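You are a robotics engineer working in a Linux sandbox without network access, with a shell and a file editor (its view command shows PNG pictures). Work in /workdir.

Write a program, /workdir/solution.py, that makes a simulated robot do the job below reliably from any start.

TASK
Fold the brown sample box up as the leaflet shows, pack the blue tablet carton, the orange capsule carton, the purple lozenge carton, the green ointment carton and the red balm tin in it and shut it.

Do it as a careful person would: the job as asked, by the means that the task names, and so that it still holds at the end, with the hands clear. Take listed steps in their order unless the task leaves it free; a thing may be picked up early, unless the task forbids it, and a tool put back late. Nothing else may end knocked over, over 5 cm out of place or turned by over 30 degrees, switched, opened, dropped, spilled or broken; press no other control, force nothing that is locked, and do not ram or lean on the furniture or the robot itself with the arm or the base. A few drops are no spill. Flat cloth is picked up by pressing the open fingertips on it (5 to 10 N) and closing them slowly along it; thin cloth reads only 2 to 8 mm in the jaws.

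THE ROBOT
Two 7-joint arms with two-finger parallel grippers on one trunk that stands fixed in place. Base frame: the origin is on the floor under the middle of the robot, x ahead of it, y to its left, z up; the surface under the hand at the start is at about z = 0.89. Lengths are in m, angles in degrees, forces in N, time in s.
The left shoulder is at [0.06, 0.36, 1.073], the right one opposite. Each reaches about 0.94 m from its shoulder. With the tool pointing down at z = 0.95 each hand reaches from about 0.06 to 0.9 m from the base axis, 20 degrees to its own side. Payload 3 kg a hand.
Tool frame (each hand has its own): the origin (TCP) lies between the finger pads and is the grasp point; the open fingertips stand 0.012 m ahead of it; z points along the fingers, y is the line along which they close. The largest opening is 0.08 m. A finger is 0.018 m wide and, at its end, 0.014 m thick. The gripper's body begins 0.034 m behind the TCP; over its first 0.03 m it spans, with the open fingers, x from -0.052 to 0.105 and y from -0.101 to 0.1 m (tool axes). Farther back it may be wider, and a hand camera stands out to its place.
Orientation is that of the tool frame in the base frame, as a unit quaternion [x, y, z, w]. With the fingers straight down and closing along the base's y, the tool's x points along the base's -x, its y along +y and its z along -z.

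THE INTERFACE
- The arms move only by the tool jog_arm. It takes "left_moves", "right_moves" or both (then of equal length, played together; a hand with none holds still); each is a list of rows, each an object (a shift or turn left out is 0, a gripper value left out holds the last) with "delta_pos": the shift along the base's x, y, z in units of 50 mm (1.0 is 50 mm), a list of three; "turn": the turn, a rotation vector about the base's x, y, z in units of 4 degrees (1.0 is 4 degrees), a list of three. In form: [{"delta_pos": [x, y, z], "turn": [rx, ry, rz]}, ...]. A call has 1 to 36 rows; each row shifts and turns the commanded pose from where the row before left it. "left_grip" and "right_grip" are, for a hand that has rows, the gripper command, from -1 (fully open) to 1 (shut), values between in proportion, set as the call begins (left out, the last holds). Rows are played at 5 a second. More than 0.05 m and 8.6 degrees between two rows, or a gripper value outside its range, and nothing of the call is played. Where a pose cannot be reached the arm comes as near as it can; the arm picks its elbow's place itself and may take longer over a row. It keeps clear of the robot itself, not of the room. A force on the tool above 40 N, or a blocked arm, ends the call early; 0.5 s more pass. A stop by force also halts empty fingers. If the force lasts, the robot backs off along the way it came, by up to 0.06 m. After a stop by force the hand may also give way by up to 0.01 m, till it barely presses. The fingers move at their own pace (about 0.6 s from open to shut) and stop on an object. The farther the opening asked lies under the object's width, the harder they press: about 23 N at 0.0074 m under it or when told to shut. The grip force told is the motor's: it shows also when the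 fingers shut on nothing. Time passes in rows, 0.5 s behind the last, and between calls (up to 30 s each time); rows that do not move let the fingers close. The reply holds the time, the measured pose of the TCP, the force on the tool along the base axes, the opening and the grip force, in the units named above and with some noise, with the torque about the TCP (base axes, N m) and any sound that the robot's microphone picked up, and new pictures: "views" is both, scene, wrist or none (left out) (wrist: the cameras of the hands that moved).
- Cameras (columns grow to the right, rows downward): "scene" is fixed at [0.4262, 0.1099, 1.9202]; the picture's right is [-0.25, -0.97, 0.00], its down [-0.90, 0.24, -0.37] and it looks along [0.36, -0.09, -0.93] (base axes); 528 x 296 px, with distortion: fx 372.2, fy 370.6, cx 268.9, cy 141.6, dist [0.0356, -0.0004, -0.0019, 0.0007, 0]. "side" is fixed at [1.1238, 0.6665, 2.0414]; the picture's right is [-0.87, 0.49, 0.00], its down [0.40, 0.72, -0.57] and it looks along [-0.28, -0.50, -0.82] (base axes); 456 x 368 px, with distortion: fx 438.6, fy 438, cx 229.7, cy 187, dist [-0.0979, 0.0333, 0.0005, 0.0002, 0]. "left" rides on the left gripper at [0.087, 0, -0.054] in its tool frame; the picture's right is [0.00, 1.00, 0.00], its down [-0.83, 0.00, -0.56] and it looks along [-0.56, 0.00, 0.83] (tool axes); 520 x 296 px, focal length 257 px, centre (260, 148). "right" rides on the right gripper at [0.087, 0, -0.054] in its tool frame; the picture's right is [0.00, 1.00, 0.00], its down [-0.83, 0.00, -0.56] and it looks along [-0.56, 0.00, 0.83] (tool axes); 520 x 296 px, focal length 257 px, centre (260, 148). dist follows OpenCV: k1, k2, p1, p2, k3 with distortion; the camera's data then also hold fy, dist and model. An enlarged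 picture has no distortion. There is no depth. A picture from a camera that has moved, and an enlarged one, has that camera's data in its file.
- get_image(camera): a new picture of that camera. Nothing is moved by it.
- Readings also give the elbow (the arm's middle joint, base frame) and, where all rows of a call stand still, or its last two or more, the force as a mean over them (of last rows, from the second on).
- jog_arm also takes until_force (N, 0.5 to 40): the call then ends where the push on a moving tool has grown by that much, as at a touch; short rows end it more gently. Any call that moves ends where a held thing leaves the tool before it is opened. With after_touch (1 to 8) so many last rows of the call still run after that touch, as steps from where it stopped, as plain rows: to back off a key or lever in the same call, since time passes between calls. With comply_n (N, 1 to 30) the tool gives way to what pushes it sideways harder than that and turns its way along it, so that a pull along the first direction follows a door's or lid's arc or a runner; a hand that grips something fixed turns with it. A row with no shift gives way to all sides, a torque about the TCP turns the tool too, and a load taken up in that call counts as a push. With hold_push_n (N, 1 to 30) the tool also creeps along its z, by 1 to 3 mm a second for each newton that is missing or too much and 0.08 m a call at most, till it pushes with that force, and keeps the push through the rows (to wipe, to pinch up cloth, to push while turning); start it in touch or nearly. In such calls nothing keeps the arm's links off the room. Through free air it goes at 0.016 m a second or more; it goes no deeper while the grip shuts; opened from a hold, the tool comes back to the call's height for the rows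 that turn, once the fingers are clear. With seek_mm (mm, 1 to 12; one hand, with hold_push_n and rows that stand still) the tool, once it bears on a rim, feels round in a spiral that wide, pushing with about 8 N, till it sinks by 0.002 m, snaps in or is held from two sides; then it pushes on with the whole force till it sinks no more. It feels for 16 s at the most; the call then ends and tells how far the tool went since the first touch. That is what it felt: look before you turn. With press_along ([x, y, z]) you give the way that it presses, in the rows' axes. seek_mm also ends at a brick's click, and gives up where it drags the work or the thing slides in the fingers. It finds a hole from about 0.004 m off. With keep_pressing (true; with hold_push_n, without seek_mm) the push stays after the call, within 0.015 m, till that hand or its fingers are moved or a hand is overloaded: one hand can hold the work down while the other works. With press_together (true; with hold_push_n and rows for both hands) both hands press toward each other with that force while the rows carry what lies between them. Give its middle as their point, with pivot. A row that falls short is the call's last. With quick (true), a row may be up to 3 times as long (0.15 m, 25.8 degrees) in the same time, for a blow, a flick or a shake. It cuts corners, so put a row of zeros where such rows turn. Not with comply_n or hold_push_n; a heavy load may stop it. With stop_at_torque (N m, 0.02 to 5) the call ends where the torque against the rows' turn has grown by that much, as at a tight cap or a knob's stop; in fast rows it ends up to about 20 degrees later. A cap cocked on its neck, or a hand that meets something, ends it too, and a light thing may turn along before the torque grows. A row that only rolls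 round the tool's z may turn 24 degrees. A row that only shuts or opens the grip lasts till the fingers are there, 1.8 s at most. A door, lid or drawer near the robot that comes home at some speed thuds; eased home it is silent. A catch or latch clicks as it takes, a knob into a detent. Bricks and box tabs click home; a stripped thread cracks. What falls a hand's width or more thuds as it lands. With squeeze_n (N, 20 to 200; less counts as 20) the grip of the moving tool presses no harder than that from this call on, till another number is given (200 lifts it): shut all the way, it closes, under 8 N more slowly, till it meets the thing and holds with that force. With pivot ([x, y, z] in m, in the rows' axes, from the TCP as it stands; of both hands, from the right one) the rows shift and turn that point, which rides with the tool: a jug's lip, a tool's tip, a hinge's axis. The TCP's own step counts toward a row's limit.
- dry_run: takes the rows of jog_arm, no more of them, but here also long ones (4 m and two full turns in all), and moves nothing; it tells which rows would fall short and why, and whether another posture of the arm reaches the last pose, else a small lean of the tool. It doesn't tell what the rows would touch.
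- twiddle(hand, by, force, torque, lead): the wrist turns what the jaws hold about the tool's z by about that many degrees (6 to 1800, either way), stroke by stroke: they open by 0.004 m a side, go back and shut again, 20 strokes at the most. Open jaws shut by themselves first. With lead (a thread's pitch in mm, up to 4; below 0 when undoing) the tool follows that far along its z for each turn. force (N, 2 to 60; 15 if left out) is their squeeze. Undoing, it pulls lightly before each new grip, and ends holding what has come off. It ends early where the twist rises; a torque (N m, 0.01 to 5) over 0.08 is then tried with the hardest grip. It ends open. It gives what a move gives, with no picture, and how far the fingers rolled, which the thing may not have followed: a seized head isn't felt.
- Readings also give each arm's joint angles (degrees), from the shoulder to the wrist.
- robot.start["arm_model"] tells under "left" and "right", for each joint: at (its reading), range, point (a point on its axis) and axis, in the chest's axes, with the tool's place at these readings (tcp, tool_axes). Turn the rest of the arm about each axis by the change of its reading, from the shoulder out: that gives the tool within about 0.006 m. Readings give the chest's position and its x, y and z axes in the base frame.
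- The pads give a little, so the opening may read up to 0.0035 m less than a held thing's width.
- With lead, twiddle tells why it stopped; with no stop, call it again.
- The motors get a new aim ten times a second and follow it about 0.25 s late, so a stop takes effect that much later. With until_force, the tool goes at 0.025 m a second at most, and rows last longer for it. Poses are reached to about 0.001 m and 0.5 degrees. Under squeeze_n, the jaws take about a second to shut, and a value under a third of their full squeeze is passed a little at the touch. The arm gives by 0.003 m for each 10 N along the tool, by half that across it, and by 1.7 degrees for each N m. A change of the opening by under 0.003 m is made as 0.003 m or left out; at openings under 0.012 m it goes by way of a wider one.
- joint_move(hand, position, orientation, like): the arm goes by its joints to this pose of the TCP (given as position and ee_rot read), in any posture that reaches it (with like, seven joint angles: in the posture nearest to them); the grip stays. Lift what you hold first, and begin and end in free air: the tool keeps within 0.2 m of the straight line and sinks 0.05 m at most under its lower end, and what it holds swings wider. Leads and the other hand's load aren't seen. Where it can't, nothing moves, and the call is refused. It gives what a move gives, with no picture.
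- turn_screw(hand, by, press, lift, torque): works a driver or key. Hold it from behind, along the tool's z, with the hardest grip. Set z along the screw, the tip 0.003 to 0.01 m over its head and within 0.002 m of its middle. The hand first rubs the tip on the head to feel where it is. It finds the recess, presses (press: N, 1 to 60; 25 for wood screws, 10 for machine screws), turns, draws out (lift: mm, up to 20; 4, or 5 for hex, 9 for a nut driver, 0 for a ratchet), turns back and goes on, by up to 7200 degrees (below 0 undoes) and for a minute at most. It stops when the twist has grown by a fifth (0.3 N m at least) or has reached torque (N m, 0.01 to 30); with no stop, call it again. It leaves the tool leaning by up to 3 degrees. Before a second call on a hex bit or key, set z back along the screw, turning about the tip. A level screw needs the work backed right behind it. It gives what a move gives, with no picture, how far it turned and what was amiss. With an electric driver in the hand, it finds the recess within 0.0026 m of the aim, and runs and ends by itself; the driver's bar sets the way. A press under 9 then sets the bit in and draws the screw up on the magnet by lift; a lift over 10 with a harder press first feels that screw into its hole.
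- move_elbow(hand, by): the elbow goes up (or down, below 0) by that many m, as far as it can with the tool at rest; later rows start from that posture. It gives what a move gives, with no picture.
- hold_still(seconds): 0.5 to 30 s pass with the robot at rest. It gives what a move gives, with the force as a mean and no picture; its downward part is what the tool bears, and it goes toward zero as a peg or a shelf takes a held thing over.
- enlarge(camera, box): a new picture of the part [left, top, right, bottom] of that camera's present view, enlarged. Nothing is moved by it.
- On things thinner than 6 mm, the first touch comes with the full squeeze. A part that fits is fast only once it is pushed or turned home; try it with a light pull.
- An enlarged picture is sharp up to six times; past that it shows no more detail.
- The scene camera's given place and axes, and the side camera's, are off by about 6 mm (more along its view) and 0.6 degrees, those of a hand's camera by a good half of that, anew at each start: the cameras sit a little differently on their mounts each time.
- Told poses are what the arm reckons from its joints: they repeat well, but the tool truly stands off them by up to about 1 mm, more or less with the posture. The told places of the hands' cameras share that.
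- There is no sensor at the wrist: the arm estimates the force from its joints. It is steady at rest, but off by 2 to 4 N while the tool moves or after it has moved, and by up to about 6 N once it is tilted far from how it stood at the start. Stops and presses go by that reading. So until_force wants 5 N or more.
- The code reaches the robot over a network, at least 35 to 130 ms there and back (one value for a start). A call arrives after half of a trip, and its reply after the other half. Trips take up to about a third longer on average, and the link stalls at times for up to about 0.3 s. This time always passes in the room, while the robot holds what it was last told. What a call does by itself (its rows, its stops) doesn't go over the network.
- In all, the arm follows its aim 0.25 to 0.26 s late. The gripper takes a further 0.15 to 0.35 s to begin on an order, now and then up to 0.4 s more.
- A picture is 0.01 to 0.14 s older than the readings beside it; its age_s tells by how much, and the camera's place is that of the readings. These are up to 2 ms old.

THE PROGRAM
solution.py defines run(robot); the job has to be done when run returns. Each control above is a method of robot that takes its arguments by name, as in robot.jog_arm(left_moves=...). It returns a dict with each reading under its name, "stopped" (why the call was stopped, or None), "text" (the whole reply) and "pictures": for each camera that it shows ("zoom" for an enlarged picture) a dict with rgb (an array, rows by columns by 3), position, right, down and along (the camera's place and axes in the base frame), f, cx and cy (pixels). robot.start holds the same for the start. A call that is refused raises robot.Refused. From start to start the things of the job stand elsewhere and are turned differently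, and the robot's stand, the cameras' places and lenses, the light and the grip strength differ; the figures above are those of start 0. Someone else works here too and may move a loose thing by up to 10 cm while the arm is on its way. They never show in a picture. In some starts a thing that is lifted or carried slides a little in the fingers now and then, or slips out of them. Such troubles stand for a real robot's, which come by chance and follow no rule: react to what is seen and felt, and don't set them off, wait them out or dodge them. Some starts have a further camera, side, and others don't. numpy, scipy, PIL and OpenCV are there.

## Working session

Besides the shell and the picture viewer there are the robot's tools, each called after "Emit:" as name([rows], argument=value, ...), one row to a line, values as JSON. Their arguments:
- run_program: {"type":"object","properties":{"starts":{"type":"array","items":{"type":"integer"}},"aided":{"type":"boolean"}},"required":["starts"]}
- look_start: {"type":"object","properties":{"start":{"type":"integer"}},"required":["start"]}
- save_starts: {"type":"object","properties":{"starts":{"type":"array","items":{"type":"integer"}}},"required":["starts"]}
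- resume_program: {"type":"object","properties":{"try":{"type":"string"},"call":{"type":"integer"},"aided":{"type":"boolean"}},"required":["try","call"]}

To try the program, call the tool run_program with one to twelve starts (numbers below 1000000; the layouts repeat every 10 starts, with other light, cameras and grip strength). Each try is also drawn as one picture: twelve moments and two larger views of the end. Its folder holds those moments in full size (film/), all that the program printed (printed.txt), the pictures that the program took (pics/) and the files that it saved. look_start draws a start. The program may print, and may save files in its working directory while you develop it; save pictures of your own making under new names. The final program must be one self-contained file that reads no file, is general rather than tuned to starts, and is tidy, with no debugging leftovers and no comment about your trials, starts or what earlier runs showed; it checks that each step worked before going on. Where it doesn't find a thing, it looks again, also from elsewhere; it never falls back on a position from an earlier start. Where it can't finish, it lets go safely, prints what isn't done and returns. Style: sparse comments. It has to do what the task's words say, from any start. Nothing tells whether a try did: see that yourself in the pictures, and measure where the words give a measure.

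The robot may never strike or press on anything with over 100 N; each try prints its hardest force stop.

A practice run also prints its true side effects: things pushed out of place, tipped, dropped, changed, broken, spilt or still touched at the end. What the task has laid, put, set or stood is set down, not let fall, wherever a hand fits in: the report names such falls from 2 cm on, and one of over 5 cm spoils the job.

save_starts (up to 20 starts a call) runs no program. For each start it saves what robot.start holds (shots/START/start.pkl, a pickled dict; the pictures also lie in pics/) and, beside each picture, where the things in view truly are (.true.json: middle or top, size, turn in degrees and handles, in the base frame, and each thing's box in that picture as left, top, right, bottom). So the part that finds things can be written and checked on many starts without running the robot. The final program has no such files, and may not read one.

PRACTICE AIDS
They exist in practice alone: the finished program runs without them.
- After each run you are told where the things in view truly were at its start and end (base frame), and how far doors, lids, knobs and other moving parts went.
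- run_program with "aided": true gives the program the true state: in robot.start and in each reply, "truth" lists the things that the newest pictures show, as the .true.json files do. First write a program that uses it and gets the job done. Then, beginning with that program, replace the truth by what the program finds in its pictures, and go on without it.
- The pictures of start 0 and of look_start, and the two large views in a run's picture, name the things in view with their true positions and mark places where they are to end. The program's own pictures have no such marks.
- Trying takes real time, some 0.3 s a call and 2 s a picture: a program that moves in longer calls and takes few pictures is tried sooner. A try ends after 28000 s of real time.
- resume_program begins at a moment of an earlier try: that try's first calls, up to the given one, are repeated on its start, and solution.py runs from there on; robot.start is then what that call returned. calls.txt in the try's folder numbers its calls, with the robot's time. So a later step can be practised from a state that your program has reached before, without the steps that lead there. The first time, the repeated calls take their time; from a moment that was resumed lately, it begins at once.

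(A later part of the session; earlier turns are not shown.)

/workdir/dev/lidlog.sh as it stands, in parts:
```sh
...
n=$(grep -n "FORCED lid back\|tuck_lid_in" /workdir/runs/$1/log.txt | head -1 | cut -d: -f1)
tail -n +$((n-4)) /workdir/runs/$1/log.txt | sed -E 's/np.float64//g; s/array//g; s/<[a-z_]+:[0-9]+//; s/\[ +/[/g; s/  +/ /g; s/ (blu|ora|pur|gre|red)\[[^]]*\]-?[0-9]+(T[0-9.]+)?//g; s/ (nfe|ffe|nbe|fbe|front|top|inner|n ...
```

Emit:
run_program(starts=[100,101,102,103,104,105,106,107,108,109])

```text
start 100: the program ran to its end; ended at 1380 s after 625 calls; force stops 0; side effects: none; picture: runs/065_start100/film.png
truly, at the start (base frame, m): brown sample box middle [0.694, -0.035, 0.891], turned 12.0 degrees; blue tablet carton middle [0.653, -0.338, 0.903], turned -91.0 degrees; brown sample box inside top [0.693, -0.034, 0.893], turned 12.0 degrees; orange capsule carton middle [0.728, -0.34, 0.903], turned -91.0 degrees; purple lozenge carton middle [0.944, 0.301, 0.903], turned -166.0 degrees; green ointment carton middle [0.965, 0.219, 0.904], turned -166.0 degrees; red balm tin middle [0.803, -0.342, 0.903], turned -91.0 degrees; brown sample box lid middle [0.654, 0.151, 0.891], turned to -0.0 degrees (shut 90.0, open 0.0); brown sample box lid flap middle [0.635, 0.237, 0.891], turned to 0.0 degrees (shut 90.0, open 0.0); brown sample box left lid wing middle [0.546, 0.131, 0.891], turned to 0.0 degrees (shut 90.0, open 0.0); brown sample box back wall middle [0.673, 0.06, 0.891], turned to -0.0 degrees (shut 90.0, open 0.0); brown sample box right lid wing middle [0.76, 0.176, 0.891], turned to 0.0 degrees (shut 90.0, open 0.0); brown sample box left back ear middle [0.556, 0.034, 0.891], turned to 0.0 degrees (shut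 90.0, open 0.0); brown sample box left front ear middle [0.597, -0.158, 0.891], turned to -0.0 degrees (shut 90.0, open 0.0); brown sample box right back ear middle [0.79, 0.085, 0.891], turned to 0.0 degrees (shut 90.0, open 0.0); brown sample box left side middle [0.576, -0.061, 0.891], turned to 0.0 degrees (shut 90.0, open 0.0)
truly, at the end (base frame, m): brown sample box middle [0.622, 0.04, 0.891], turned -1.0 degrees; blue tablet carton middle [0.558, 0.074, 0.902], turned 89.0 degrees; brown sample box inside top [0.622, 0.042, 0.893], turned -1.0 degrees; orange capsule carton middle [0.603, 0.074, 0.902], turned -91.0 degrees; purple lozenge carton middle [0.665, 0.089, 0.902], turned 180.0 degrees; green ointment carton middle [0.592, 0.006, 0.903], turned 179.0 degrees; red balm tin middle [0.669, 0.034, 0.902], turned -93.0 degrees; brown sample box wall top middle [0.621, -0.031, 0.939], turned to 88.1 degrees (shut 90.0, open 0.0); brown sample box front wall middle [0.621, -0.034, 0.915], turned to 89.4 degrees (shut 90.0, open 0.0); brown sample box lid flap middle [0.621, -0.023, 0.919], turned to 86.9 degrees (shut 90.0, open 0.0); brown sample box inner wall middle [0.621, -0.027, 0.916], turned to 91.0 degrees (shut 90.0, open 0.0); brown sample box left front ear middle [0.553, -0.03, 0.915], turned to 89.6 degrees (shut 90.0, open 0.0); brown sample box right front ear middle [0.689, -0.032, 0.915], turned to 89.6 degrees (shut 90.0, open 0.0); brown sample box lid middle [0.622, 0.047, 0.939], turned to 92.7 degrees (shut 90.0, open 0.0); brown sample box left lid wing middle [0.53, 0.046, 0.921], turned to 90.4 degrees (shut 90.0, open 0.0); brown sample box right lid wing middle [0.714, 0.043, 0.921], turned to 89.4 degrees (shut 90.0, open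 0.0)
truly, parts that move: brown sample box lid turns from 90 (shut) to 0 (open) degrees: -0 at the start, -0.2 to 92.7 on the way, 92.7 at the end; brown sample box lid flap turns from 90 (shut) to 0 (open) degrees: 0 at the start, 0 to 121.9 on the way, 86.9 at the end; brown sample box left lid wing turns from 90 (shut) to 0 (open) degrees: 0 at the start, 0 to 153.3 on the way, 90.4 at the end; brown sample box back wall turns from 90 (shut) to 0 (open) degrees: -0 at the start, -0.4 to 90.5 on the way, 87.3 at the end; brown sample box right lid wing turns from 90 (shut) to 0 (open) degrees: 0 at the start, 0 to 151.4 on the way, 89.4 at the end; brown sample box left back ear turns from 90 (shut) to 0 (open) degrees: 0 at the start, -6.5 to 144.4 on the way, 89.4 at the end; brown sample box left front ear turns from 90 (shut) to 0 (open) degrees: -0 at the start, -6.3 to 143 on the way, 89.6 at the end; brown sample box right back ear turns from 90 (shut) to 0 (open) degrees: 0 at the start, -6.8 to 143.2 on the way, 89.4 at the end
Trying again: the blue tablet carton is not between the fingers
Trying again: the box is not where it was
The box is folded, packed and shut.

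start 101: the program ran to its end; ended at 1259 s after 566 calls; force stops 0; side effects: none; picture: runs/065_start101/film.png
truly, at the start (base frame, m): brown sample box middle [0.668, 0.011, 0.891], turned 13.0 degrees; blue tablet carton middle [0.707, -0.325, 0.903], turned -88.0 degrees; brown sample box inside top [0.668, 0.013, 0.893], turned 13.0 degrees; orange capsule carton middle [0.782, -0.322, 0.903], turned -88.0 degrees; purple lozenge carton middle [0.915, 0.278, 0.903], turned -165.0 degrees; green ointment carton middle [0.937, 0.196, 0.904], turned -165.0 degrees; red balm tin middle [0.857, -0.319, 0.903], turned -88.0 degrees; brown sample box left front ear middle [0.574, -0.113, 0.891], turned to -0.0 degrees (shut 90.0, open 0.0); brown sample box inner wall middle [0.702, -0.136, 0.891], turned to -0.0 degrees (shut 90.0, open 0.0); brown sample box wall top middle [0.696, -0.11, 0.891], turned to -0.0 degrees (shut 90.0, open 0.0); brown sample box left side middle [0.551, -0.016, 0.891], turned to 0.0 degrees (shut 90.0, open 0.0); brown sample box front wall middle [0.69, -0.084, 0.891], turned to -0.0 degrees (shut 90.0, open 0.0); brown sample box left back ear middle [0.53, 0.079, 0.891], turned to 0.0 degrees (shut 90.0, open 0.0); brown sample box left lid wing middle [0.518, 0.175, 0.891], turned to 0.0 degrees (shut 90.0, open 0.0); steel sample tray middle [0.782, -0.322, 0.896], turned -88.0 degrees; brown sample box lid middle [0.626, 0.197, 0.891], turned to -0.0 degrees (shut 90.0, open 0.0)
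truly, at the end (base frame, m): brown sample box middle [0.621, 0.04, 0.891], turned 0.0 degrees; brown sample box inside top [0.621, 0.042, 0.893], turned 0.0 degrees; orange capsule carton middle [0.601, 0.073, 0.902], turned -92.0 degrees; purple lozenge carton middle [0.665, 0.089, 0.902], turned 180.0 degrees; green ointment carton middle [0.594, 0.005, 0.903], turned -180.0 degrees; red balm tin middle [0.666, 0.033, 0.902], turned -133.0 degrees; brown sample box wall top middle [0.621, -0.031, 0.939], turned to 89.3 degrees (shut 90.0, open 0.0); brown sample box front wall middle [0.621, -0.034, 0.915], turned to 89.4 degrees (shut 90.0, open 0.0); brown sample box inner wall middle [0.621, -0.027, 0.915], turned to 89.8 degrees (shut 90.0, open 0.0); brown sample box lid flap middle [0.621, -0.023, 0.918], turned to 86.9 degrees (shut 90.0, open 0.0); brown sample box left front ear middle [0.553, -0.031, 0.915], turned to 89.6 degrees (shut 90.0, open 0.0); brown sample box right front ear middle [0.689, -0.031, 0.915], turned to 89.6 degrees (shut 90.0, open 0.0); brown sample box lid middle [0.621, 0.047, 0.938], turned to 92.8 degrees (shut 90.0, open 0.0); brown sample box left lid wing middle [0.529, 0.044, 0.92], turned to 91.0 degrees (shut 90.0, open 0.0); brown sample box right lid wing middle [0.712, 0.044, 0.92], turned to 92.5 degrees (shut 90.0, open 0.0); brown sample box left side middle [0.524, 0.04, 0.915], turned to 89.2 degrees (shut 90.0, open 0.0)
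truly, parts that move: brown sample box left front ear turns from 90 (shut) to 0 (open) degrees: -0 at the start, -9.9 to 143.3 on the way, 89.6 at the end; brown sample box inner wall turns from 90 (shut) to 0 (open) degrees: -0 at the start, -0 to 109.4 on the way, 89.8 at the end; brown sample box wall top turns from 90 (shut) to 0 (open) degrees: -0 at the start, -0.3 to 97.6 on the way, 89.3 at the end; brown sample box left side turns from 90 (shut) to 0 (open) degrees: 0 at the start, 0 to 140.9 on the way, 89.2 at the end; brown sample box front wall turns from 90 (shut) to 0 (open) degrees: -0 at the start, -0.8 to 90.1 on the way, 89.4 at the end; brown sample box left back ear turns from 90 (shut) to 0 (open) degrees: 0 at the start, -10.2 to 143.5 on the way, 89.4 at the end; brown sample box left lid wing turns from 90 (shut) to 0 (open) degrees: 0 at the start, 0 to 154.1 on the way, 91 at the end; brown sample box lid turns from 90 (shut) to 0 (open) degrees: -0 at the start, -0.2 to 92.8 on the way, 92.8 at the end
The box is folded, packed and shut.

start 102: the program ran to its end; ended at 1202 s after 560 calls; force stops 0; side effects: none; picture: runs/065_start102/film.png
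truly, at the start (base frame, m): brown sample box middle [0.689, -0.021, 0.891], turned 12.0 degrees; blue tablet carton middle [0.602, -0.33, 0.903], turned -80.0 degrees; brown sample box inside top [0.689, -0.019, 0.893], turned 12.0 degrees; orange capsule carton middle [0.676, -0.317, 0.903], turned -80.0 degrees; purple lozenge carton middle [0.91, 0.276, 0.903], turned -166.0 degrees; green ointment carton middle [0.931, 0.194, 0.904], turned -166.0 degrees; red balm tin middle [0.749, -0.305, 0.903], turned -80.0 degrees; brown sample box left lid wing middle [0.543, 0.147, 0.891], turned to 0.0 degrees (shut 90.0, open 0.0); brown sample box left back ear middle [0.552, 0.051, 0.891], turned to 0.0 degrees (shut 90.0, open 0.0); brown sample box left front ear middle [0.591, -0.142, 0.891], turned to -0.0 degrees (shut 90.0, open 0.0); steel sample tray middle [0.676, -0.317, 0.896], turned -80.0 degrees; brown sample box lid middle [0.651, 0.166, 0.891], turned to -0.0 degrees (shut 90.0, open 0.0); brown sample box back wall middle [0.67, 0.075, 0.891], turned to -0.0 degrees (shut 90.0, open 0.0); brown sample box left side middle [0.571, -0.045, 0.891], turned to 0.0 degrees (shut 90.0, open 0.0); brown sample box lid flap middle [0.633, 0.252, 0.891], turned to 0.0 degrees (shut 90.0, open 0.0); brown sample box inner wall middle [0.719, -0.169, 0.891], turned to -0.0 degrees (shut 90.0, open 0.0)
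truly, at the end (base frame, m): brown sample box middle [0.622, 0.041, 0.891], turned 0.0 degrees; blue tablet carton middle [0.559, 0.075, 0.902], turned -90.0 degrees; brown sample box inside top [0.622, 0.043, 0.893], turned 0.0 degrees; orange capsule carton middle [0.603, 0.074, 0.902], turned -91.0 degrees; purple lozenge carton middle [0.668, 0.09, 0.902], turned 180.0 degrees; green ointment carton middle [0.592, 0.006, 0.903], turned 179.0 degrees; red balm tin middle [0.668, 0.035, 0.902], turned -81.0 degrees; brown sample box wall top middle [0.622, -0.03, 0.939], turned to 88.2 degrees (shut 90.0, open 0.0); brown sample box front wall middle [0.622, -0.033, 0.915], turned to 89.4 degrees (shut 90.0, open 0.0); brown sample box lid flap middle [0.622, -0.022, 0.92], turned to 87.1 degrees (shut 90.0, open 0.0); brown sample box inner wall middle [0.622, -0.026, 0.916], turned to 90.9 degrees (shut 90.0, open 0.0); brown sample box left front ear middle [0.554, -0.029, 0.915], turned to 89.6 degrees (shut 90.0, open 0.0); brown sample box right front ear middle [0.689, -0.03, 0.915], turned to 89.6 degrees (shut 90.0, open 0.0); brown sample box lid middle [0.622, 0.048, 0.939], turned to 92.4 degrees (shut 90.0, open 0.0); steel sample tray middle [0.676, -0.317, 0.896], turned -80.0 degrees; brown sample box left lid wing middle [0.53, 0.046, 0.921], turned to 90.0 degrees (shut 90.0, open 0.0)
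truly, parts that move: brown sample box left lid wing turns from 90 (shut) to 0 (open) degrees: 0 at the start, 0 to 152.5 on the way, 90 at the end; brown sample box left back ear turns from 90 (shut) to 0 (open) degrees: 0 at the start, -4.3 to 144 on the way, 89.4 at the end; brown sample box left front ear turns from 90 (shut) to 0 (open) degrees: -0 at the start, -4.1 to 143.2 on the way, 89.6 at the end; brown sample box lid turns from 90 (shut) to 0 (open) degrees: -0 at the start, -0.2 to 92.4 on the way, 92.4 at the end; brown sample box back wall turns from 90 (shut) to 0 (open) degrees: -0 at the start, -0.8 to 90.5 on the way, 87.3 at the end; brown sample box left side turns from 90 (shut) to 0 (open) degrees: 0 at the start, 0 to 137.4 on the way, 89.5 at the end; brown sample box lid flap turns from 90 (shut) to 0 (open) degrees: 0 at the start, 0 to 121.5 on the way, 87.1 at the end; brown sample box inner wall turns from 90 (shut) to 0 (open) degrees: -0 at the start, -0 to 108.4 on the way, 90.9 at the end
The box is folded, packed and shut.

start 103: the program ran to its end; ended at 1228 s after 551 calls; force stops 0; side effects: none; picture: runs/065_start103/film.png
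truly, at the start (base frame, m): brown sample box middle [0.645, -0.008, 0.891], turned -19.0 degrees; blue tablet carton middle [0.614, -0.298, 0.903], turned -106.0 degrees; brown sample box inside top [0.646, -0.006, 0.893], turned -19.0 degrees; orange capsule carton middle [0.686, -0.318, 0.903], turned -106.0 degrees; purple lozenge carton middle [0.925, 0.254, 0.903], turned -158.0 degrees; green ointment carton middle [0.957, 0.175, 0.904], turned -158.0 degrees; red balm tin middle [0.758, -0.338, 0.903], turned -106.0 degrees; steel sample tray middle [0.686, -0.318, 0.896], turned -106.0 degrees; brown sample box inner wall middle [0.597, -0.151, 0.891], turned to -0.0 degrees (shut 90.0, open 0.0); brown sample box left back ear middle [0.563, 0.123, 0.891], turned to 0.0 degrees (shut 90.0, open 0.0); brown sample box wall top middle [0.605, -0.126, 0.891], turned to -0.0 degrees (shut 90.0, open 0.0); brown sample box left lid wing middle [0.603, 0.211, 0.891], turned to 0.0 degrees (shut 90.0, open 0.0); brown sample box back wall middle [0.677, 0.085, 0.891], turned to -0.0 degrees (shut 90.0, open 0.0); brown sample box right front ear middle [0.727, -0.141, 0.891], turned to -0.0 degrees (shut 90.0, open 0.0); brown sample box front wall middle [0.614, -0.1, 0.891], turned to -0.0 degrees (shut 90.0, open 0.0); brown sample box left side middle [0.531, 0.031, 0.891], turned to 0.0 degrees (shut 90.0, open 0.0)
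truly, at the end (base frame, m): brown sample box middle [0.62, 0.038, 0.891], turned 0.0 degrees; blue tablet carton middle [0.556, 0.069, 0.902], turned -91.0 degrees; brown sample box inside top [0.62, 0.039, 0.893], turned 0.0 degrees; purple lozenge carton middle [0.666, 0.084, 0.902], turned 180.0 degrees; green ointment carton middle [0.59, 0.003, 0.903], turned -179.0 degrees; red balm tin middle [0.666, 0.032, 0.902], turned -106.0 degrees; brown sample box wall top middle [0.619, -0.034, 0.939], turned to 86.6 degrees (shut 90.0, open 0.0); brown sample box front wall middle [0.619, -0.037, 0.915], turned to 89.4 degrees (shut 90.0, open 0.0); brown sample box lid flap middle [0.619, -0.025, 0.919], turned to 86.9 degrees (shut 90.0, open 0.0); brown sample box inner wall middle [0.619, -0.03, 0.916], turned to 92.5 degrees (shut 90.0, open 0.0); brown sample box right front ear middle [0.687, -0.034, 0.915], turned to 89.6 degrees (shut 90.0, open 0.0); brown sample box left front ear middle [0.552, -0.033, 0.915], turned to 89.6 degrees (shut 90.0, open 0.0); brown sample box lid middle [0.62, 0.045, 0.938], turned to 92.7 degrees (shut 90.0, open 0.0); steel sample tray middle [0.686, -0.318, 0.896], turned -106.0 degrees; brown sample box right lid wing middle [0.711, 0.041, 0.921], turned to 91.4 degrees (shut 90.0, open 0.0); brown sample box left lid wing middle [0.528, 0.042, 0.921], turned to 90.3 degrees (shut 90.0, open 0.0)
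truly, parts that move: brown sample box inner wall turns from 90 (shut) to 0 (open) degrees: -0 at the start, -0 to 109 on the way, 92.5 at the end; brown sample box left back ear turns from 90 (shut) to 0 (open) degrees: 0 at the start, -8.6 to 143.2 on the way, 89.4 at the end; brown sample box wall top turns from 90 (shut) to 0 (open) degrees: -0 at the start, -0.3 to 98 on the way, 86.6 at the end; brown sample box left lid wing turns from 90 (shut) to 0 (open) degrees: 0 at the start, 0 to 153 on the way, 90.3 at the end; brown sample box back wall turns from 90 (shut) to 0 (open) degrees: -0 at the start, -0.8 to 90.5 on the way, 87.3 at the end; brown sample box right front ear turns from 90 (shut) to 0 (open) degrees: -0 at the start, -5.1 to 143.7 on the way, 89.6 at the end; brown sample box front wall turns from 90 (shut) to 0 (open) degrees: -0 at the start, -0.3 to 90.6 on the way, 89.4 at the end; brown sample box left side turns from 90 (shut) to 0 (open) degrees: 0 at the start, 0 to 140.1 on the way, 89.3 at the end
The box is folded, packed and shut.

start 104: the program ran to its end; ended at 1297 s after 578 calls; force stops 1, the hardest at 40 N; side effects: none; picture: runs/065_start104/film.png
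truly, at the start (base frame, m): brown sample box middle [0.714, -0.026, 0.891], turned 11.0 degrees; blue tablet carton middle [0.614, -0.344, 0.903], turned -86.0 degrees; brown sample box inside top [0.714, -0.025, 0.893], turned 11.0 degrees; orange capsule carton middle [0.689, -0.34, 0.903], turned -86.0 degrees; purple lozenge carton middle [0.937, 0.291, 0.903], turned -156.0 degrees; green ointment carton middle [0.971, 0.213, 0.904], turned -156.0 degrees; red balm tin middle [0.764, -0.335, 0.903], turned -86.0 degrees; steel sample tray middle [0.689, -0.34, 0.896], turned -86.0 degrees; brown sample box left front ear middle [0.614, -0.147, 0.891], turned to -0.0 degrees (shut 90.0, open 0.0); brown sample box inner wall middle [0.742, -0.175, 0.891], turned to -0.0 degrees (shut 90.0, open 0.0); brown sample box wall top middle [0.737, -0.149, 0.891], turned to -0.0 degrees (shut 90.0, open 0.0); brown sample box front wall middle [0.732, -0.122, 0.891], turned to -0.0 degrees (shut 90.0, open 0.0); brown sample box left side middle [0.596, -0.049, 0.891], turned to 0.0 degrees (shut 90.0, open 0.0)
truly, at the end (base frame, m): brown sample box middle [0.619, 0.038, 0.891], turned 0.0 degrees; blue tablet carton middle [0.555, 0.067, 0.902], turned -90.0 degrees; brown sample box inside top [0.619, 0.04, 0.893], turned 0.0 degrees; orange capsule carton middle [0.6, 0.068, 0.902], turned -92.0 degrees; purple lozenge carton middle [0.665, 0.085, 0.902], turned 180.0 degrees; green ointment carton middle [0.591, 0.002, 0.903], turned -180.0 degrees; red balm tin middle [0.665, 0.034, 0.902], turned -86.0 degrees; brown sample box wall top middle [0.619, -0.033, 0.939], turned to 85.7 degrees (shut 90.0, open 0.0); brown sample box front wall middle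 [0.619, -0.036, 0.915], turned to 89.4 degrees (shut 90.0, open 0.0); brown sample box lid flap middle [0.619, -0.025, 0.92], turned to 88.0 degrees (shut 90.0, open 0.0); brown sample box inner wall middle [0.619, -0.029, 0.916], turned to 93.4 degrees (shut 90.0, open 0.0); brown sample box right front ear middle [0.687, -0.033, 0.915], turned to 89.6 degrees (shut 90.0, open 0.0); brown sample box left front ear middle [0.551, -0.033, 0.915], turned to 89.6 degrees (shut 90.0, open 0.0); brown sample box lid middle [0.619, 0.045, 0.939], turned to 91.7 degrees (shut 90.0, open 0.0); brown sample box right lid wing middle [0.711, 0.042, 0.921], turned to 90.3 degrees (shut 90.0, open 0.0); brown sample box left lid wing middle [0.527, 0.042, 0.921], turned to 89.7 degrees (shut 90.0, open 0.0)
truly, parts that move: brown sample box left front ear turns from 90 (shut) to 0 (open) degrees: -0 at the start, -8.6 to 144.3 on the way, 89.6 at the end; brown sample box inner wall turns from 90 (shut) to 0 (open) degrees: -0 at the start, -0 to 108.9 on the way, 93.4 at the end; brown sample box wall top turns from 90 (shut) to 0 (open) degrees: -0 at the start, -0.3 to 97.5 on the way, 85.7 at the end; brown sample box front wall turns from 90 (shut) to 0 (open) degrees: -0 at the start, -0.2 to 90.3 on the way, 89.4 at the end; brown sample box left side turns from 90 (shut) to 0 (open) degrees: 0 at the start, 0 to 140.3 on the way, 89.2 at the end; brown sample box lid flap turns from 90 (shut) to 0 (open) degrees: 0 at the start, 0 to 117.8 on the way, 88 at the end; brown sample box lid turns from 90 (shut) to 0 (open) degrees: -0 at the start, -0.2 to 91.7 on the way, 91.7 at the end; brown sample box right lid wing turns from 90 (shut) to 0 (open) degrees: 0 at the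 start, 0 to 153.3 on the way, 90.3 at the end
Trying again: stopped in row 1 (left hand): the force on the tool passed its limit at 40 N (the readings are from after the stop); the commanded pose is now the measured one
The box is folded, packed and shut.

start 105: the program ran to its end; ended at 1228 s after 554 calls; force stops 0; side effects: none; picture: runs/065_start105/film.png
truly, at the start (base frame, m): brown sample box middle [0.671, -0.022, 0.891], turned 12.0 degrees; blue tablet carton middle [0.62, -0.293, 0.903], turned -108.0 degrees; brown sample box inside top [0.67, -0.02, 0.893], turned 12.0 degrees; orange capsule carton middle [0.691, -0.316, 0.903], turned -108.0 degrees; purple lozenge carton middle [0.917, 0.295, 0.903], turned -171.0 degrees; green ointment carton middle [0.929, 0.211, 0.904], turned -171.0 degrees; red balm tin middle [0.763, -0.339, 0.903], turned -108.0 degrees; steel sample tray middle [0.691, -0.316, 0.896], turned -108.0 degrees; brown sample box left front ear middle [0.573, -0.144, 0.891], turned to -0.0 degrees (shut 90.0, open 0.0); brown sample box left lid wing middle [0.524, 0.146, 0.891], turned to 0.0 degrees (shut 90.0, open 0.0); brown sample box lid middle [0.633, 0.165, 0.891], turned to -0.0 degrees (shut 90.0, open 0.0); brown sample box left back ear middle [0.534, 0.049, 0.891], turned to 0.0 degrees (shut 90.0, open 0.0); brown sample box inner wall middle [0.701, -0.17, 0.891], turned to -0.0 degrees (shut 90.0, open 0.0); brown sample box back wall middle [0.651, 0.074, 0.891], turned to -0.0 degrees (shut 90.0, open 0.0); brown sample box lid flap middle [0.615, 0.251, 0.891], turned to 0.0 degrees (shut 90.0, open 0.0); brown sample box wall top middle [0.696, -0.144, 0.891], turned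 to -0.0 degrees (shut 90.0, open 0.0)
truly, at the end (base frame, m): brown sample box middle [0.62, 0.038, 0.891], turned 0.0 degrees; blue tablet carton middle [0.555, 0.069, 0.902], turned -90.0 degrees; brown sample box inside top [0.62, 0.04, 0.893], turned 0.0 degrees; orange capsule carton middle [0.6, 0.069, 0.902], turned -90.0 degrees; purple lozenge carton middle [0.665, 0.085, 0.902], turned -179.0 degrees; green ointment carton middle [0.591, 0.003, 0.903], turned -179.0 degrees; red balm tin middle [0.665, 0.034, 0.902], turned -107.0 degrees; brown sample box wall top middle [0.62, -0.033, 0.939], turned to 86.9 degrees (shut 90.0, open 0.0); brown sample box front wall middle [0.62, -0.036, 0.915], turned to 89.4 degrees (shut 90.0, open 0.0); brown sample box lid flap middle [0.62, -0.025, 0.921], turned to 87.4 degrees (shut 90.0, open 0.0); brown sample box inner wall middle [0.62, -0.029, 0.916], turned to 92.2 degrees (shut 90.0, open 0.0); brown sample box left front ear middle [0.552, -0.033, 0.915], turned to 89.6 degrees (shut 90.0, open 0.0); brown sample box right front ear middle [0.687, -0.033, 0.915], turned to 89.6 degrees (shut 90.0, open 0.0); brown sample box lid middle [0.62, 0.045, 0.939], turned to 92.1 degrees (shut 90.0, open 0.0); steel sample tray middle [0.691, -0.316, 0.896], turned -108.0 degrees; brown sample box left lid wing middle [0.528, 0.042, 0.921], turned to 91.0 degrees (shut 90.0, open 0.0)
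truly, parts that move: brown sample box left front ear turns from 90 (shut) to 0 (open) degrees: -0 at the start, -6.4 to 144.5 on the way, 89.6 at the end; brown sample box left lid wing turns from 90 (shut) to 0 (open) degrees: 0 at the start, 0 to 154.3 on the way, 91 at the end; brown sample box lid turns from 90 (shut) to 0 (open) degrees: -0 at the start, -0.1 to 92.1 on the way, 92.1 at the end; brown sample box left back ear turns from 90 (shut) to 0 (open) degrees: 0 at the start, -6.6 to 142.5 on the way, 89.4 at the end; brown sample box inner wall turns from 90 (shut) to 0 (open) degrees: -0 at the start, -0 to 104.3 on the way, 92.2 at the end; brown sample box back wall turns from 90 (shut) to 0 (open) degrees: -0 at the start, -0.9 to 90.5 on the way, 87.2 at the end; brown sample box lid flap turns from 90 (shut) to 0 (open) degrees: 0 at the start, 0 to 119.7 on the way, 87.4 at the end; brown sample box wall top turns from 90 (shut) to 0 (open) degrees: -0 at the start, -0.3 to 98 on the way, 86.9 at the end
The box is folded, packed and shut.

start 106: the program ran to its end; ended at 1284 s after 575 calls; force stops 0; side effects: none; picture: runs/065_start106/film.png
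truly, at the start (base frame, m): brown sample box middle [0.678, 0.004, 0.891], turned 18.0 degrees; blue tablet carton middle [0.608, -0.306, 0.903], turned -108.0 degrees; brown sample box inside top [0.678, 0.006, 0.893], turned 18.0 degrees; orange capsule carton middle [0.679, -0.329, 0.903], turned -108.0 degrees; purple lozenge carton middle [0.937, 0.244, 0.903], turned 171.0 degrees; green ointment carton middle [0.924, 0.16, 0.904], turned 171.0 degrees; red balm tin middle [0.75, -0.353, 0.903], turned -108.0 degrees; brown sample box lid middle [0.621, 0.185, 0.891], turned to -0.0 degrees (shut 90.0, open 0.0); brown sample box right lid wing middle [0.725, 0.221, 0.891], turned to 0.0 degrees (shut 90.0, open 0.0); brown sample box back wall middle [0.649, 0.097, 0.891], turned to -0.0 degrees (shut 90.0, open 0.0); brown sample box right back ear middle [0.764, 0.133, 0.891], turned to 0.0 degrees (shut 90.0, open 0.0); brown sample box lid flap middle [0.595, 0.269, 0.891], turned to 0.0 degrees (shut 90.0, open 0.0); brown sample box left lid wing middle [0.516, 0.155, 0.891], turned to 0.0 degrees (shut 90.0, open 0.0); brown sample box left back ear middle [0.535, 0.061, 0.891], turned to 0.0 degrees (shut 90.0, open 0.0); steel sample tray middle [0.679, -0.329, 0.896], turned -108.0 degrees; brown sample box right side middle [0.793, 0.04, 0.891], turned to 0.0 degrees (shut 90.0, open 0.0)
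truly, at the end (base frame, m): brown sample box middle [0.619, 0.04, 0.891], turned 0.0 degrees; blue tablet carton middle [0.555, 0.071, 0.902], turned -90.0 degrees; brown sample box inside top [0.619, 0.041, 0.893], turned 0.0 degrees; orange capsule carton middle [0.599, 0.073, 0.902], turned -93.0 degrees; purple lozenge carton middle [0.666, 0.087, 0.902], turned 179.0 degrees; green ointment carton middle [0.59, 0.004, 0.903], turned -180.0 degrees; red balm tin middle [0.664, 0.034, 0.902], turned -108.0 degrees; brown sample box wall top middle [0.619, -0.031, 0.939], turned to 86.9 degrees (shut 90.0, open 0.0); brown sample box front wall middle [0.619, -0.035, 0.915], turned to 89.4 degrees (shut 90.0, open 0.0); brown sample box lid flap middle [0.619, -0.023, 0.92], turned to 87.4 degrees (shut 90.0, open 0.0); brown sample box inner wall middle [0.619, -0.028, 0.916], turned to 92.3 degrees (shut 90.0, open 0.0); brown sample box right front ear middle [0.686, -0.032, 0.915], turned to 89.6 degrees (shut 90.0, open 0.0); brown sample box left front ear middle [0.551, -0.031, 0.915], turned to 89.6 degrees (shut 90.0, open 0.0); brown sample box lid middle [0.619, 0.047, 0.939], turned to 92.2 degrees (shut 90.0, open 0.0); steel sample tray middle [0.679, -0.329, 0.896], turned -108.0 degrees; brown sample box right lid wing middle [0.711, 0.043, 0.921], turned to 90.8 degrees (shut 90.0, open 0.0)
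truly, parts that move: brown sample box lid turns from 90 (shut) to 0 (open) degrees: -0 at the start, -0.2 to 92.2 on the way, 92.2 at the end; brown sample box right lid wing turns from 90 (shut) to 0 (open) degrees: 0 at the start, 0 to 153.7 on the way, 90.8 at the end; brown sample box back wall turns from 90 (shut) to 0 (open) degrees: -0 at the start, -0.6 to 90.5 on the way, 87.4 at the end; brown sample box right back ear turns from 90 (shut) to 0 (open) degrees: 0 at the start, -5.7 to 143.9 on the way, 89.4 at the end; brown sample box lid flap turns from 90 (shut) to 0 (open) degrees: 0 at the start, 0 to 120.6 on the way, 87.4 at the end; brown sample box left lid wing turns from 90 (shut) to 0 (open) degrees: 0 at the start, 0 to 153.4 on the way, 90.3 at the end; brown sample box left back ear turns from 90 (shut) to 0 (open) degrees: 0 at the start, -6.5 to 143.7 on the way, 89.4 at the end; brown sample box right side turns from 90 (shut) to 0 (open) degrees: 0 at the start, 0 to 138.4 on the way, 89.1 at the end
Trying again: the orange capsule carton is not between the fingers
The box is folded, packed and shut.

start 107: the program ran to its end; ended at 1298 s after 582 calls; force stops 0; side effects: none; picture: runs/065_start107/film.png
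truly, at the start (base frame, m): brown sample box middle [0.67, -0.039, 0.891], turned -13.0 degrees; blue tablet carton middle [0.643, -0.346, 0.903], turned -79.0 degrees; brown sample box inside top [0.671, -0.038, 0.893], turned -13.0 degrees; orange capsule carton middle [0.716, -0.332, 0.903], turned -79.0 degrees; purple lozenge carton middle [0.979, 0.236, 0.903], turned 159.0 degrees; green ointment carton middle [0.948, 0.157, 0.904], turned 159.0 degrees; red balm tin middle [0.79, -0.318, 0.903], turned -79.0 degrees; brown sample box left lid wing middle [0.608, 0.174, 0.891], turned to 0.0 degrees (shut 90.0, open 0.0); brown sample box left back ear middle [0.576, 0.083, 0.891], turned to 0.0 degrees (shut 90.0, open 0.0); brown sample box inner wall middle [0.636, -0.186, 0.891], turned to -0.0 degrees (shut 90.0, open 0.0); brown sample box wall top middle [0.642, -0.161, 0.891], turned to -0.0 degrees (shut 90.0, open 0.0); brown sample box left front ear middle [0.531, -0.109, 0.891], turned to -0.0 degrees (shut 90.0, open 0.0); steel sample tray middle [0.716, -0.332, 0.896], turned -79.0 degrees; brown sample box lid middle [0.714, 0.146, 0.891], turned to -0.0 degrees (shut 90.0, open 0.0); brown sample box front wall middle [0.648, -0.135, 0.891], turned to -0.0 degrees (shut 90.0, open 0.0); brown sample box back wall middle [0.693, 0.056, 0.891], turned to -0.0 degrees (shut 90.0, open 0.0)
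truly, at the end (base frame, m): brown sample box middle [0.621, 0.036, 0.891], turned -1.0 degrees; blue tablet carton middle [0.557, 0.066, 0.902], turned -90.0 degrees; brown sample box inside top [0.621, 0.038, 0.893], turned -1.0 degrees; orange capsule carton middle [0.601, 0.065, 0.902], turned -92.0 degrees; purple lozenge carton middle [0.667, 0.082, 0.902], turned 180.0 degrees; green ointment carton middle [0.593, 0.003, 0.903], turned -179.0 degrees; red balm tin middle [0.667, 0.029, 0.902], turned -80.0 degrees; brown sample box wall top middle [0.62, -0.035, 0.939], turned to 87.5 degrees (shut 90.0, open 0.0); brown sample box front wall middle [0.62, -0.038, 0.915], turned to 89.4 degrees (shut 90.0, open 0.0); brown sample box lid flap middle [0.62, -0.026, 0.92], turned to 87.5 degrees (shut 90.0, open 0.0); brown sample box inner wall middle [0.62, -0.031, 0.916], turned to 91.6 degrees (shut 90.0, open 0.0); brown sample box left front ear middle [0.553, -0.034, 0.915], turned to 89.6 degrees (shut 90.0, open 0.0); brown sample box right front ear middle [0.688, -0.035, 0.915], turned to 89.6 degrees (shut 90.0, open 0.0); brown sample box lid middle [0.621, 0.043, 0.939], turned to 92.1 degrees (shut 90.0, open 0.0); brown sample box left lid wing middle [0.529, 0.041, 0.921], turned to 90.4 degrees (shut 90.0, open 0.0); brown sample box right lid wing middle [0.713, 0.039, 0.921], turned to 90.2 degrees (shut 90.0, open 0.0)
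truly, parts that move: brown sample box left lid wing turns from 90 (shut) to 0 (open) degrees: 0 at the start, 0 to 152.9 on the way, 90.4 at the end; brown sample box left back ear turns from 90 (shut) to 0 (open) degrees: 0 at the start, -8.2 to 142.7 on the way, 89.4 at the end; brown sample box inner wall turns from 90 (shut) to 0 (open) degrees: -0 at the start, -0 to 108.7 on the way, 91.6 at the end; brown sample box wall top turns from 90 (shut) to 0 (open) degrees: -0 at the start, -0.3 to 98.7 on the way, 87.5 at the end; brown sample box left front ear turns from 90 (shut) to 0 (open) degrees: -0 at the start, -7.9 to 144.4 on the way, 89.6 at the end; brown sample box lid turns from 90 (shut) to 0 (open) degrees: -0 at the start, -0.2 to 92.1 on the way, 92.1 at the end; brown sample box front wall turns from 90 (shut) to 0 (open) degrees: -0 at the start, -0.2 to 90.7 on the way, 89.4 at the end; brown sample box back wall turns from 90 (shut) to 0 (open) degrees: -0 at the start, -1.9 to 90.5 on the way, 87.5 at the end
Trying again: the green ointment carton is not between the fingers
The box is folded, packed and shut.

start 108: the program ran to its end; ended at 1212 s after 558 calls; force stops 0; side effects: none; picture: runs/065_start108/film.png
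truly, at the start (base frame, m): brown sample box middle [0.654, -0.016, 0.891], turned 1.0 degrees; blue tablet carton middle [0.626, -0.308, 0.903], turned -94.0 degrees; brown sample box inside top [0.654, -0.014, 0.893], turned 1.0 degrees; orange capsule carton middle [0.701, -0.312, 0.903], turned -94.0 degrees; purple lozenge carton middle [0.971, 0.203, 0.903], turned 171.0 degrees; green ointment carton middle [0.957, 0.119, 0.904], turned 171.0 degrees; red balm tin middle [0.776, -0.317, 0.903], turned -94.0 degrees; brown sample box left back ear middle [0.531, 0.078, 0.891], turned to 0.0 degrees (shut 90.0, open 0.0); brown sample box left lid wing middle [0.539, 0.175, 0.891], turned to 0.0 degrees (shut 90.0, open 0.0); brown sample box back wall middle [0.651, 0.082, 0.891], turned to -0.0 degrees (shut 90.0, open 0.0); brown sample box lid middle [0.649, 0.174, 0.891], turned to -0.0 degrees (shut 90.0, open 0.0); brown sample box left side middle [0.534, -0.019, 0.891], turned to 0.0 degrees (shut 90.0, open 0.0); brown sample box lid flap middle [0.647, 0.262, 0.891], turned to 0.0 degrees (shut 90.0, open 0.0); brown sample box right lid wing middle [0.759, 0.18, 0.891], turned to 0.0 degrees (shut 90.0, open 0.0); brown sample box left front ear middle [0.536, -0.119, 0.891], turned to -0.0 degrees (shut 90.0, open 0.0); brown sample box right back ear middle [0.771, 0.084, 0.891], turned to 0.0 degrees (shut 90.0, open 0.0)
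truly, at the end (base frame, m): brown sample box middle [0.619, 0.037, 0.891], turned -1.0 degrees; blue tablet carton middle [0.556, 0.068, 0.902], turned -91.0 degrees; brown sample box inside top [0.619, 0.039, 0.893], turned -1.0 degrees; orange capsule carton middle [0.599, 0.068, 0.902], turned -93.0 degrees; purple lozenge carton middle [0.666, 0.083, 0.902], turned -180.0 degrees; green ointment carton middle [0.59, 0.002, 0.903], turned -180.0 degrees; red balm tin middle [0.663, 0.032, 0.902], turned -95.0 degrees; brown sample box wall top middle [0.618, -0.034, 0.939], turned to 86.4 degrees (shut 90.0, open 0.0); brown sample box front wall middle [0.618, -0.037, 0.915], turned to 89.4 degrees (shut 90.0, open 0.0); brown sample box inner wall middle [0.618, -0.03, 0.916], turned to 92.7 degrees (shut 90.0, open 0.0); brown sample box lid flap middle [0.618, -0.026, 0.918], turned to 87.1 degrees (shut 90.0, open 0.0); brown sample box right front ear middle [0.686, -0.035, 0.915], turned to 89.6 degrees (shut 90.0, open 0.0); brown sample box left front ear middle [0.551, -0.033, 0.915], turned to 89.6 degrees (shut 90.0, open 0.0); brown sample box lid middle [0.619, 0.044, 0.938], turned to 92.7 degrees (shut 90.0, open 0.0); steel sample tray middle [0.701, -0.312, 0.896], turned -94.0 degrees; brown sample box right lid wing middle [0.711, 0.04, 0.92], turned to 88.7 degrees (shut 90.0, open 0.0)
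truly, parts that move: brown sample box left back ear turns from 90 (shut) to 0 (open) degrees: 0 at the start, -5.1 to 142.7 on the way, 89.4 at the end; brown sample box left lid wing turns from 90 (shut) to 0 (open) degrees: 0 at the start, 0 to 153.1 on the way, 90.1 at the end; brown sample box back wall turns from 90 (shut) to 0 (open) degrees: -0 at the start, -0.7 to 90.5 on the way, 87.9 at the end; brown sample box lid turns from 90 (shut) to 0 (open) degrees: -0 at the start, -0.2 to 92.7 on the way, 92.7 at the end; brown sample box left side turns from 90 (shut) to 0 (open) degrees: 0 at the start, 0 to 138 on the way, 89.4 at the end; brown sample box lid flap turns from 90 (shut) to 0 (open) degrees: 0 at the start, 0 to 123.2 on the way, 87.1 at the end; brown sample box right lid wing turns from 90 (shut) to 0 (open) degrees: 0 at the start, 0 to 150.6 on the way, 88.7 at the end; brown sample box left front ear turns from 90 (shut) to 0 (open) degrees: -0 at the start, -4.9 to 144.2 on the way, 89.6 at the end
The box is folded, packed and shut.

start 109: the program ran to its end; ended at 1344 s after 622 calls; force stops 1, the hardest at 40 N; side effects: none; picture: runs/065_start109/film.png
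truly, at the start (base frame, m): brown sample box middle [0.676, 0.005, 0.891], turned 7.0 degrees; blue tablet carton middle [0.674, -0.301, 0.903], turned -89.0 degrees; brown sample box inside top [0.676, 0.007, 0.893], turned 7.0 degrees; orange capsule carton middle [0.749, -0.3, 0.903], turned -89.0 degrees; purple lozenge carton middle [0.95, 0.219, 0.903], turned -179.0 degrees; green ointment carton middle [0.951, 0.134, 0.904], turned -179.0 degrees; red balm tin middle [0.824, -0.299, 0.903], turned -89.0 degrees; brown sample box lid middle [0.654, 0.194, 0.891], turned to -0.0 degrees (shut 90.0, open 0.0); brown sample box lid flap middle [0.643, 0.282, 0.891], turned to 0.0 degrees (shut 90.0, open 0.0); brown sample box left front ear middle [0.569, -0.108, 0.891], turned to -0.0 degrees (shut 90.0, open 0.0); brown sample box left lid wing middle [0.544, 0.184, 0.891], turned to 0.0 degrees (shut 90.0, open 0.0); brown sample box inner wall middle [0.694, -0.145, 0.891], turned to -0.0 degrees (shut 90.0, open 0.0); steel sample tray middle [0.749, -0.3, 0.896], turned -89.0 degrees; brown sample box wall top middle [0.691, -0.118, 0.891], turned to -0.0 degrees (shut 90.0, open 0.0); brown sample box back wall middle [0.665, 0.102, 0.891], turned to -0.0 degrees (shut 90.0, open 0.0); brown sample box right lid wing middle [0.762, 0.21, 0.891], turned to 0.0 degrees (shut 90.0, open 0.0)
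truly, at the end (base frame, m): brown sample box middle [0.619, 0.038, 0.891], turned -1.0 degrees; blue tablet carton middle [0.556, 0.07, 0.902], turned -90.0 degrees; brown sample box inside top [0.619, 0.04, 0.893], turned -1.0 degrees; orange capsule carton middle [0.599, 0.071, 0.902], turned -92.0 degrees; purple lozenge carton middle [0.664, 0.086, 0.902], turned 180.0 degrees; green ointment carton middle [0.59, 0.005, 0.903], turned -180.0 degrees; red balm tin middle [0.665, 0.031, 0.902], turned -90.0 degrees; brown sample box wall top middle [0.618, -0.033, 0.939], turned to 87.1 degrees (shut 90.0, open 0.0); brown sample box front wall middle [0.618, -0.036, 0.915], turned to 89.4 degrees (shut 90.0, open 0.0); brown sample box lid flap middle [0.619, -0.024, 0.92], turned to 87.3 degrees (shut 90.0, open 0.0); brown sample box inner wall middle [0.618, -0.029, 0.916], turned to 92.0 degrees (shut 90.0, open 0.0); brown sample box right front ear middle [0.686, -0.033, 0.915], turned to 89.6 degrees (shut 90.0, open 0.0); brown sample box left front ear middle [0.551, -0.032, 0.915], turned to 89.6 degrees (shut 90.0, open 0.0); brown sample box lid middle [0.619, 0.046, 0.939], turned to 92.2 degrees (shut 90.0, open 0.0); brown sample box right lid wing middle [0.711, 0.042, 0.921], turned to 89.6 degrees (shut 90.0, open 0.0); brown sample box left lid wing middle [0.528, 0.043, 0.921], turned to 91.1 degrees (shut 90.0, open 0.0)
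truly, parts that move: brown sample box lid turns from 90 (shut) to 0 (open) degrees: -0 at the start, -0.1 to 92.2 on the way, 92.2 at the end; brown sample box lid flap turns from 90 (shut) to 0 (open) degrees: 0 at the start, 0 to 125.7 on the way, 87.3 at the end; brown sample box left front ear turns from 90 (shut) to 0 (open) degrees: -0 at the start, -6.9 to 144 on the way, 89.6 at the end; brown sample box left lid wing turns from 90 (shut) to 0 (open) degrees: 0 at the start, 0 to 154.3 on the way, 91.1 at the end; brown sample box inner wall turns from 90 (shut) to 0 (open) degrees: -0 at the start, -0 to 109.2 on the way, 92 at the end; brown sample box wall top turns from 90 (shut) to 0 (open) degrees: -0 at the start, -0.3 to 98 on the way, 87.1 at the end; brown sample box back wall turns from 90 (shut) to 0 (open) degrees: -0 at the start, -0.9 to 90.5 on the way, 87.3 at the end; brown sample box right lid wing turns from 90 (shut) to 0 (open) degrees: 0 at the start, 0 to 151.6 on the way, 89.6 at the end
Trying again: the edge of the far side is not where it was seen
Trying again: stopped in row 1 (left hand): the force on the tool passed its limit at 40 N (the readings are from after the stop); the commanded pose is now the measured one
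Trying again: stopped in row 14 (left hand): the held thing left the tool; the commanded pose is now the measured one
The box is folded, packed and shut.
```

View /workdir/runs/065_start100/film.png

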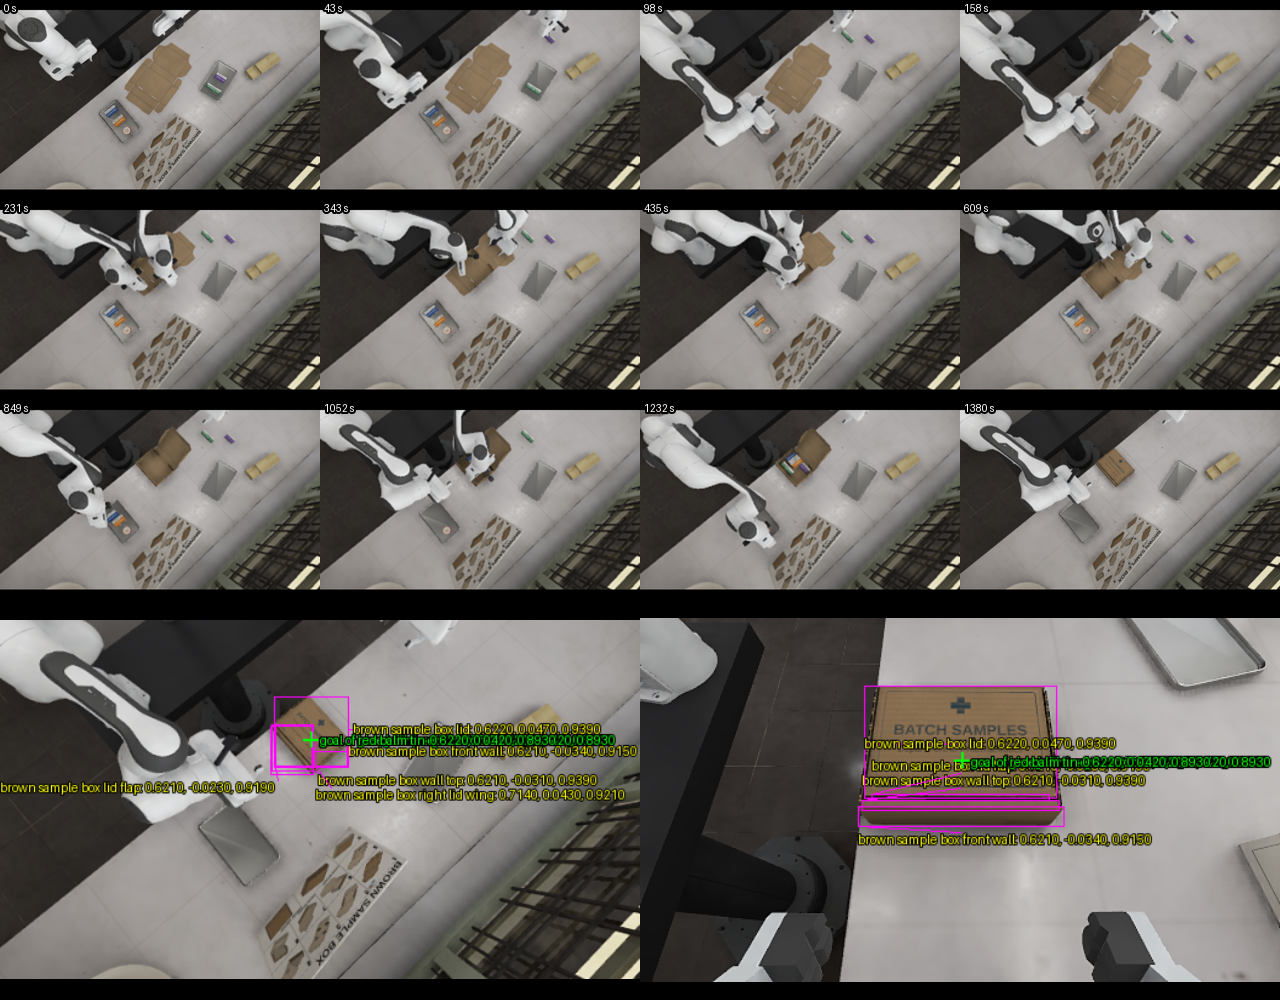

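```bash
cd /workdir; grep -n -B14 -A3 'Trying again' runs/065_start100/log.txt | sed -E 's/<[a-z_]+:[0-9]+//; s/\[ +/[/g; s/  +/ /g; s/np.float64//g; s/array//g' | cut -c1-170
```

```text
425-358 t=801 release:941 | R [-45.3 -69.8 84.8] F[0 -2 -2] o30.4 g0
426-359 t=806 park:213 | L [0.7 312.2 223.6] F[0 1 -1] o80.1 g0 | R [0.2 -186.9 223.3] F[-1 1 0] o79.6 g0 J [-9 9 -9 108 55 90 57] [27 5 -22 115 65 72 66] jog_arm
427-360 t=808 park:223 | L [0.4 312.1 223.8] F[1 1 -1] o80.1 g0 | R [0.3 -188.5 223.9] F[-2 2 1] o79.6 g0 J [-9 9 -9 108 55 90 57] [8 5 -2 115 63 71 66] joint_move
428-361 t=0 look:779 PIC left 
429-362 t=0 look:779 PIC right 
430- settle 0.92
431-LOOK [0.6181 0.043 ] -0.7 true at None front=85 top=90 inner=90 back=38 lid=9 flap=53 ns=89 nw=90 nfe=85 nbe=91 fs=89 fw=91 ffe=87 fbe=87
432- SIGHT blue False False False []
433-363 t=817 hover:1348 | R [38.1 -377.5 82.7] F[2 1 -2] o57.6 g0
434-364 t=0 hover:1349 PIC right 
435- SIGHT blue True (([0.652, -0.338]), -92, 4) None [0.01, 0.89, 0.61, 0.88, 0.06, 0.88, 0.19, 0.94]
436-365 t=819 step_over:1368 | R [38.1 -380.4 84.1] F[1 -1 -3] o57.6 g0
437-366 t=820 take:1374 | R [38.8 -380. 39.3] F[-1 0 -2] o57.6 g0
438-367 t=822 take:1375 | R [39.5 -380.3 22.8] F[-1 0 -1] o57.4 g0
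439:##### Trying again: the blue tablet carton is not between the fingers
440-368 t=823 back_off:869 | L [-1.5 309.3 226. ] F[1 3 -2] o80.1 g0
441-369 t=824 back_off:869 | R [39.6 -380. 24.1] F[-2 0 -2] o67.5 g0
442-370 t=827 back_off:871 | R [38.6 -380. 109.5] F[0 0 -3] o67.5 g0
--
590-490 t=1088 carry:1400 | L [175.2 300.1 67.5] F[-3 2 -1] o26.0 g22
591-491 t=1092 carry:1400 | L [175.3 70.4 68. ] F[-3 3 -1] o26.0 g22
592-492 t=1094 carry:1400 | L [147.8 -27.2 67.3] F[-3 2 -2] o26.0 g22
593-493 t=1097 carry:1400 | L [22.3 -27.2 67.2] F[-2 1 -1] o26.0 g22
594-494 t=0 <genexpr>:809 PIC left 
595- overhang n=209 beyond=0.33 on=0.67
596-495 t=1100 carry:1400 | L [147.5 -27.2 67.4] F[-2 2 -2] o26.0 g22
597-496 t=1102 carry:1400 | L [175.2 70.5 67.7] F[0 1 -1] o26.0 g22
598-497 t=1106 carry:1400 | L [175.9 300.2 67.3] F[-1 2 -1] o26.0 g22
599-498 t=1108 carry:1400 | L [68. 397.7 67.3] F[-2 2 -1] o26.0 g22
600-499 t=1110 set_down:1409 | L [68.4 397.5 20.4] F[-2 1 -2] o26.0 g22
601-500 t=1112 set_down:1410 | L [68.4 397.9 8.1] F[-2 1 0] o26.0 g22
602-501 t=1113 set_down:1412 | L [68.4 397.9 8. ] F[-3 1 0] o31.9 g0
603-502 t=1115 set_down:1414 | L [68.3 397.8 52.6] F[0 2 -1] o31.9 g0
604:##### Trying again: the box is not where it was
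605-503 t=1116 back_off:869 | L [68.3 397.9 54.8] F[-1 2 -1] o42.0 g0
606-504 t=1119 back_off:871 | L [68.4 397.6 140.6] F[-3 2 0] o42.0 g0
607-505 t=1120 back_off:869 | R [-0.5 -188. 225.7] F[-3 2 -1] o80.1 g0
```

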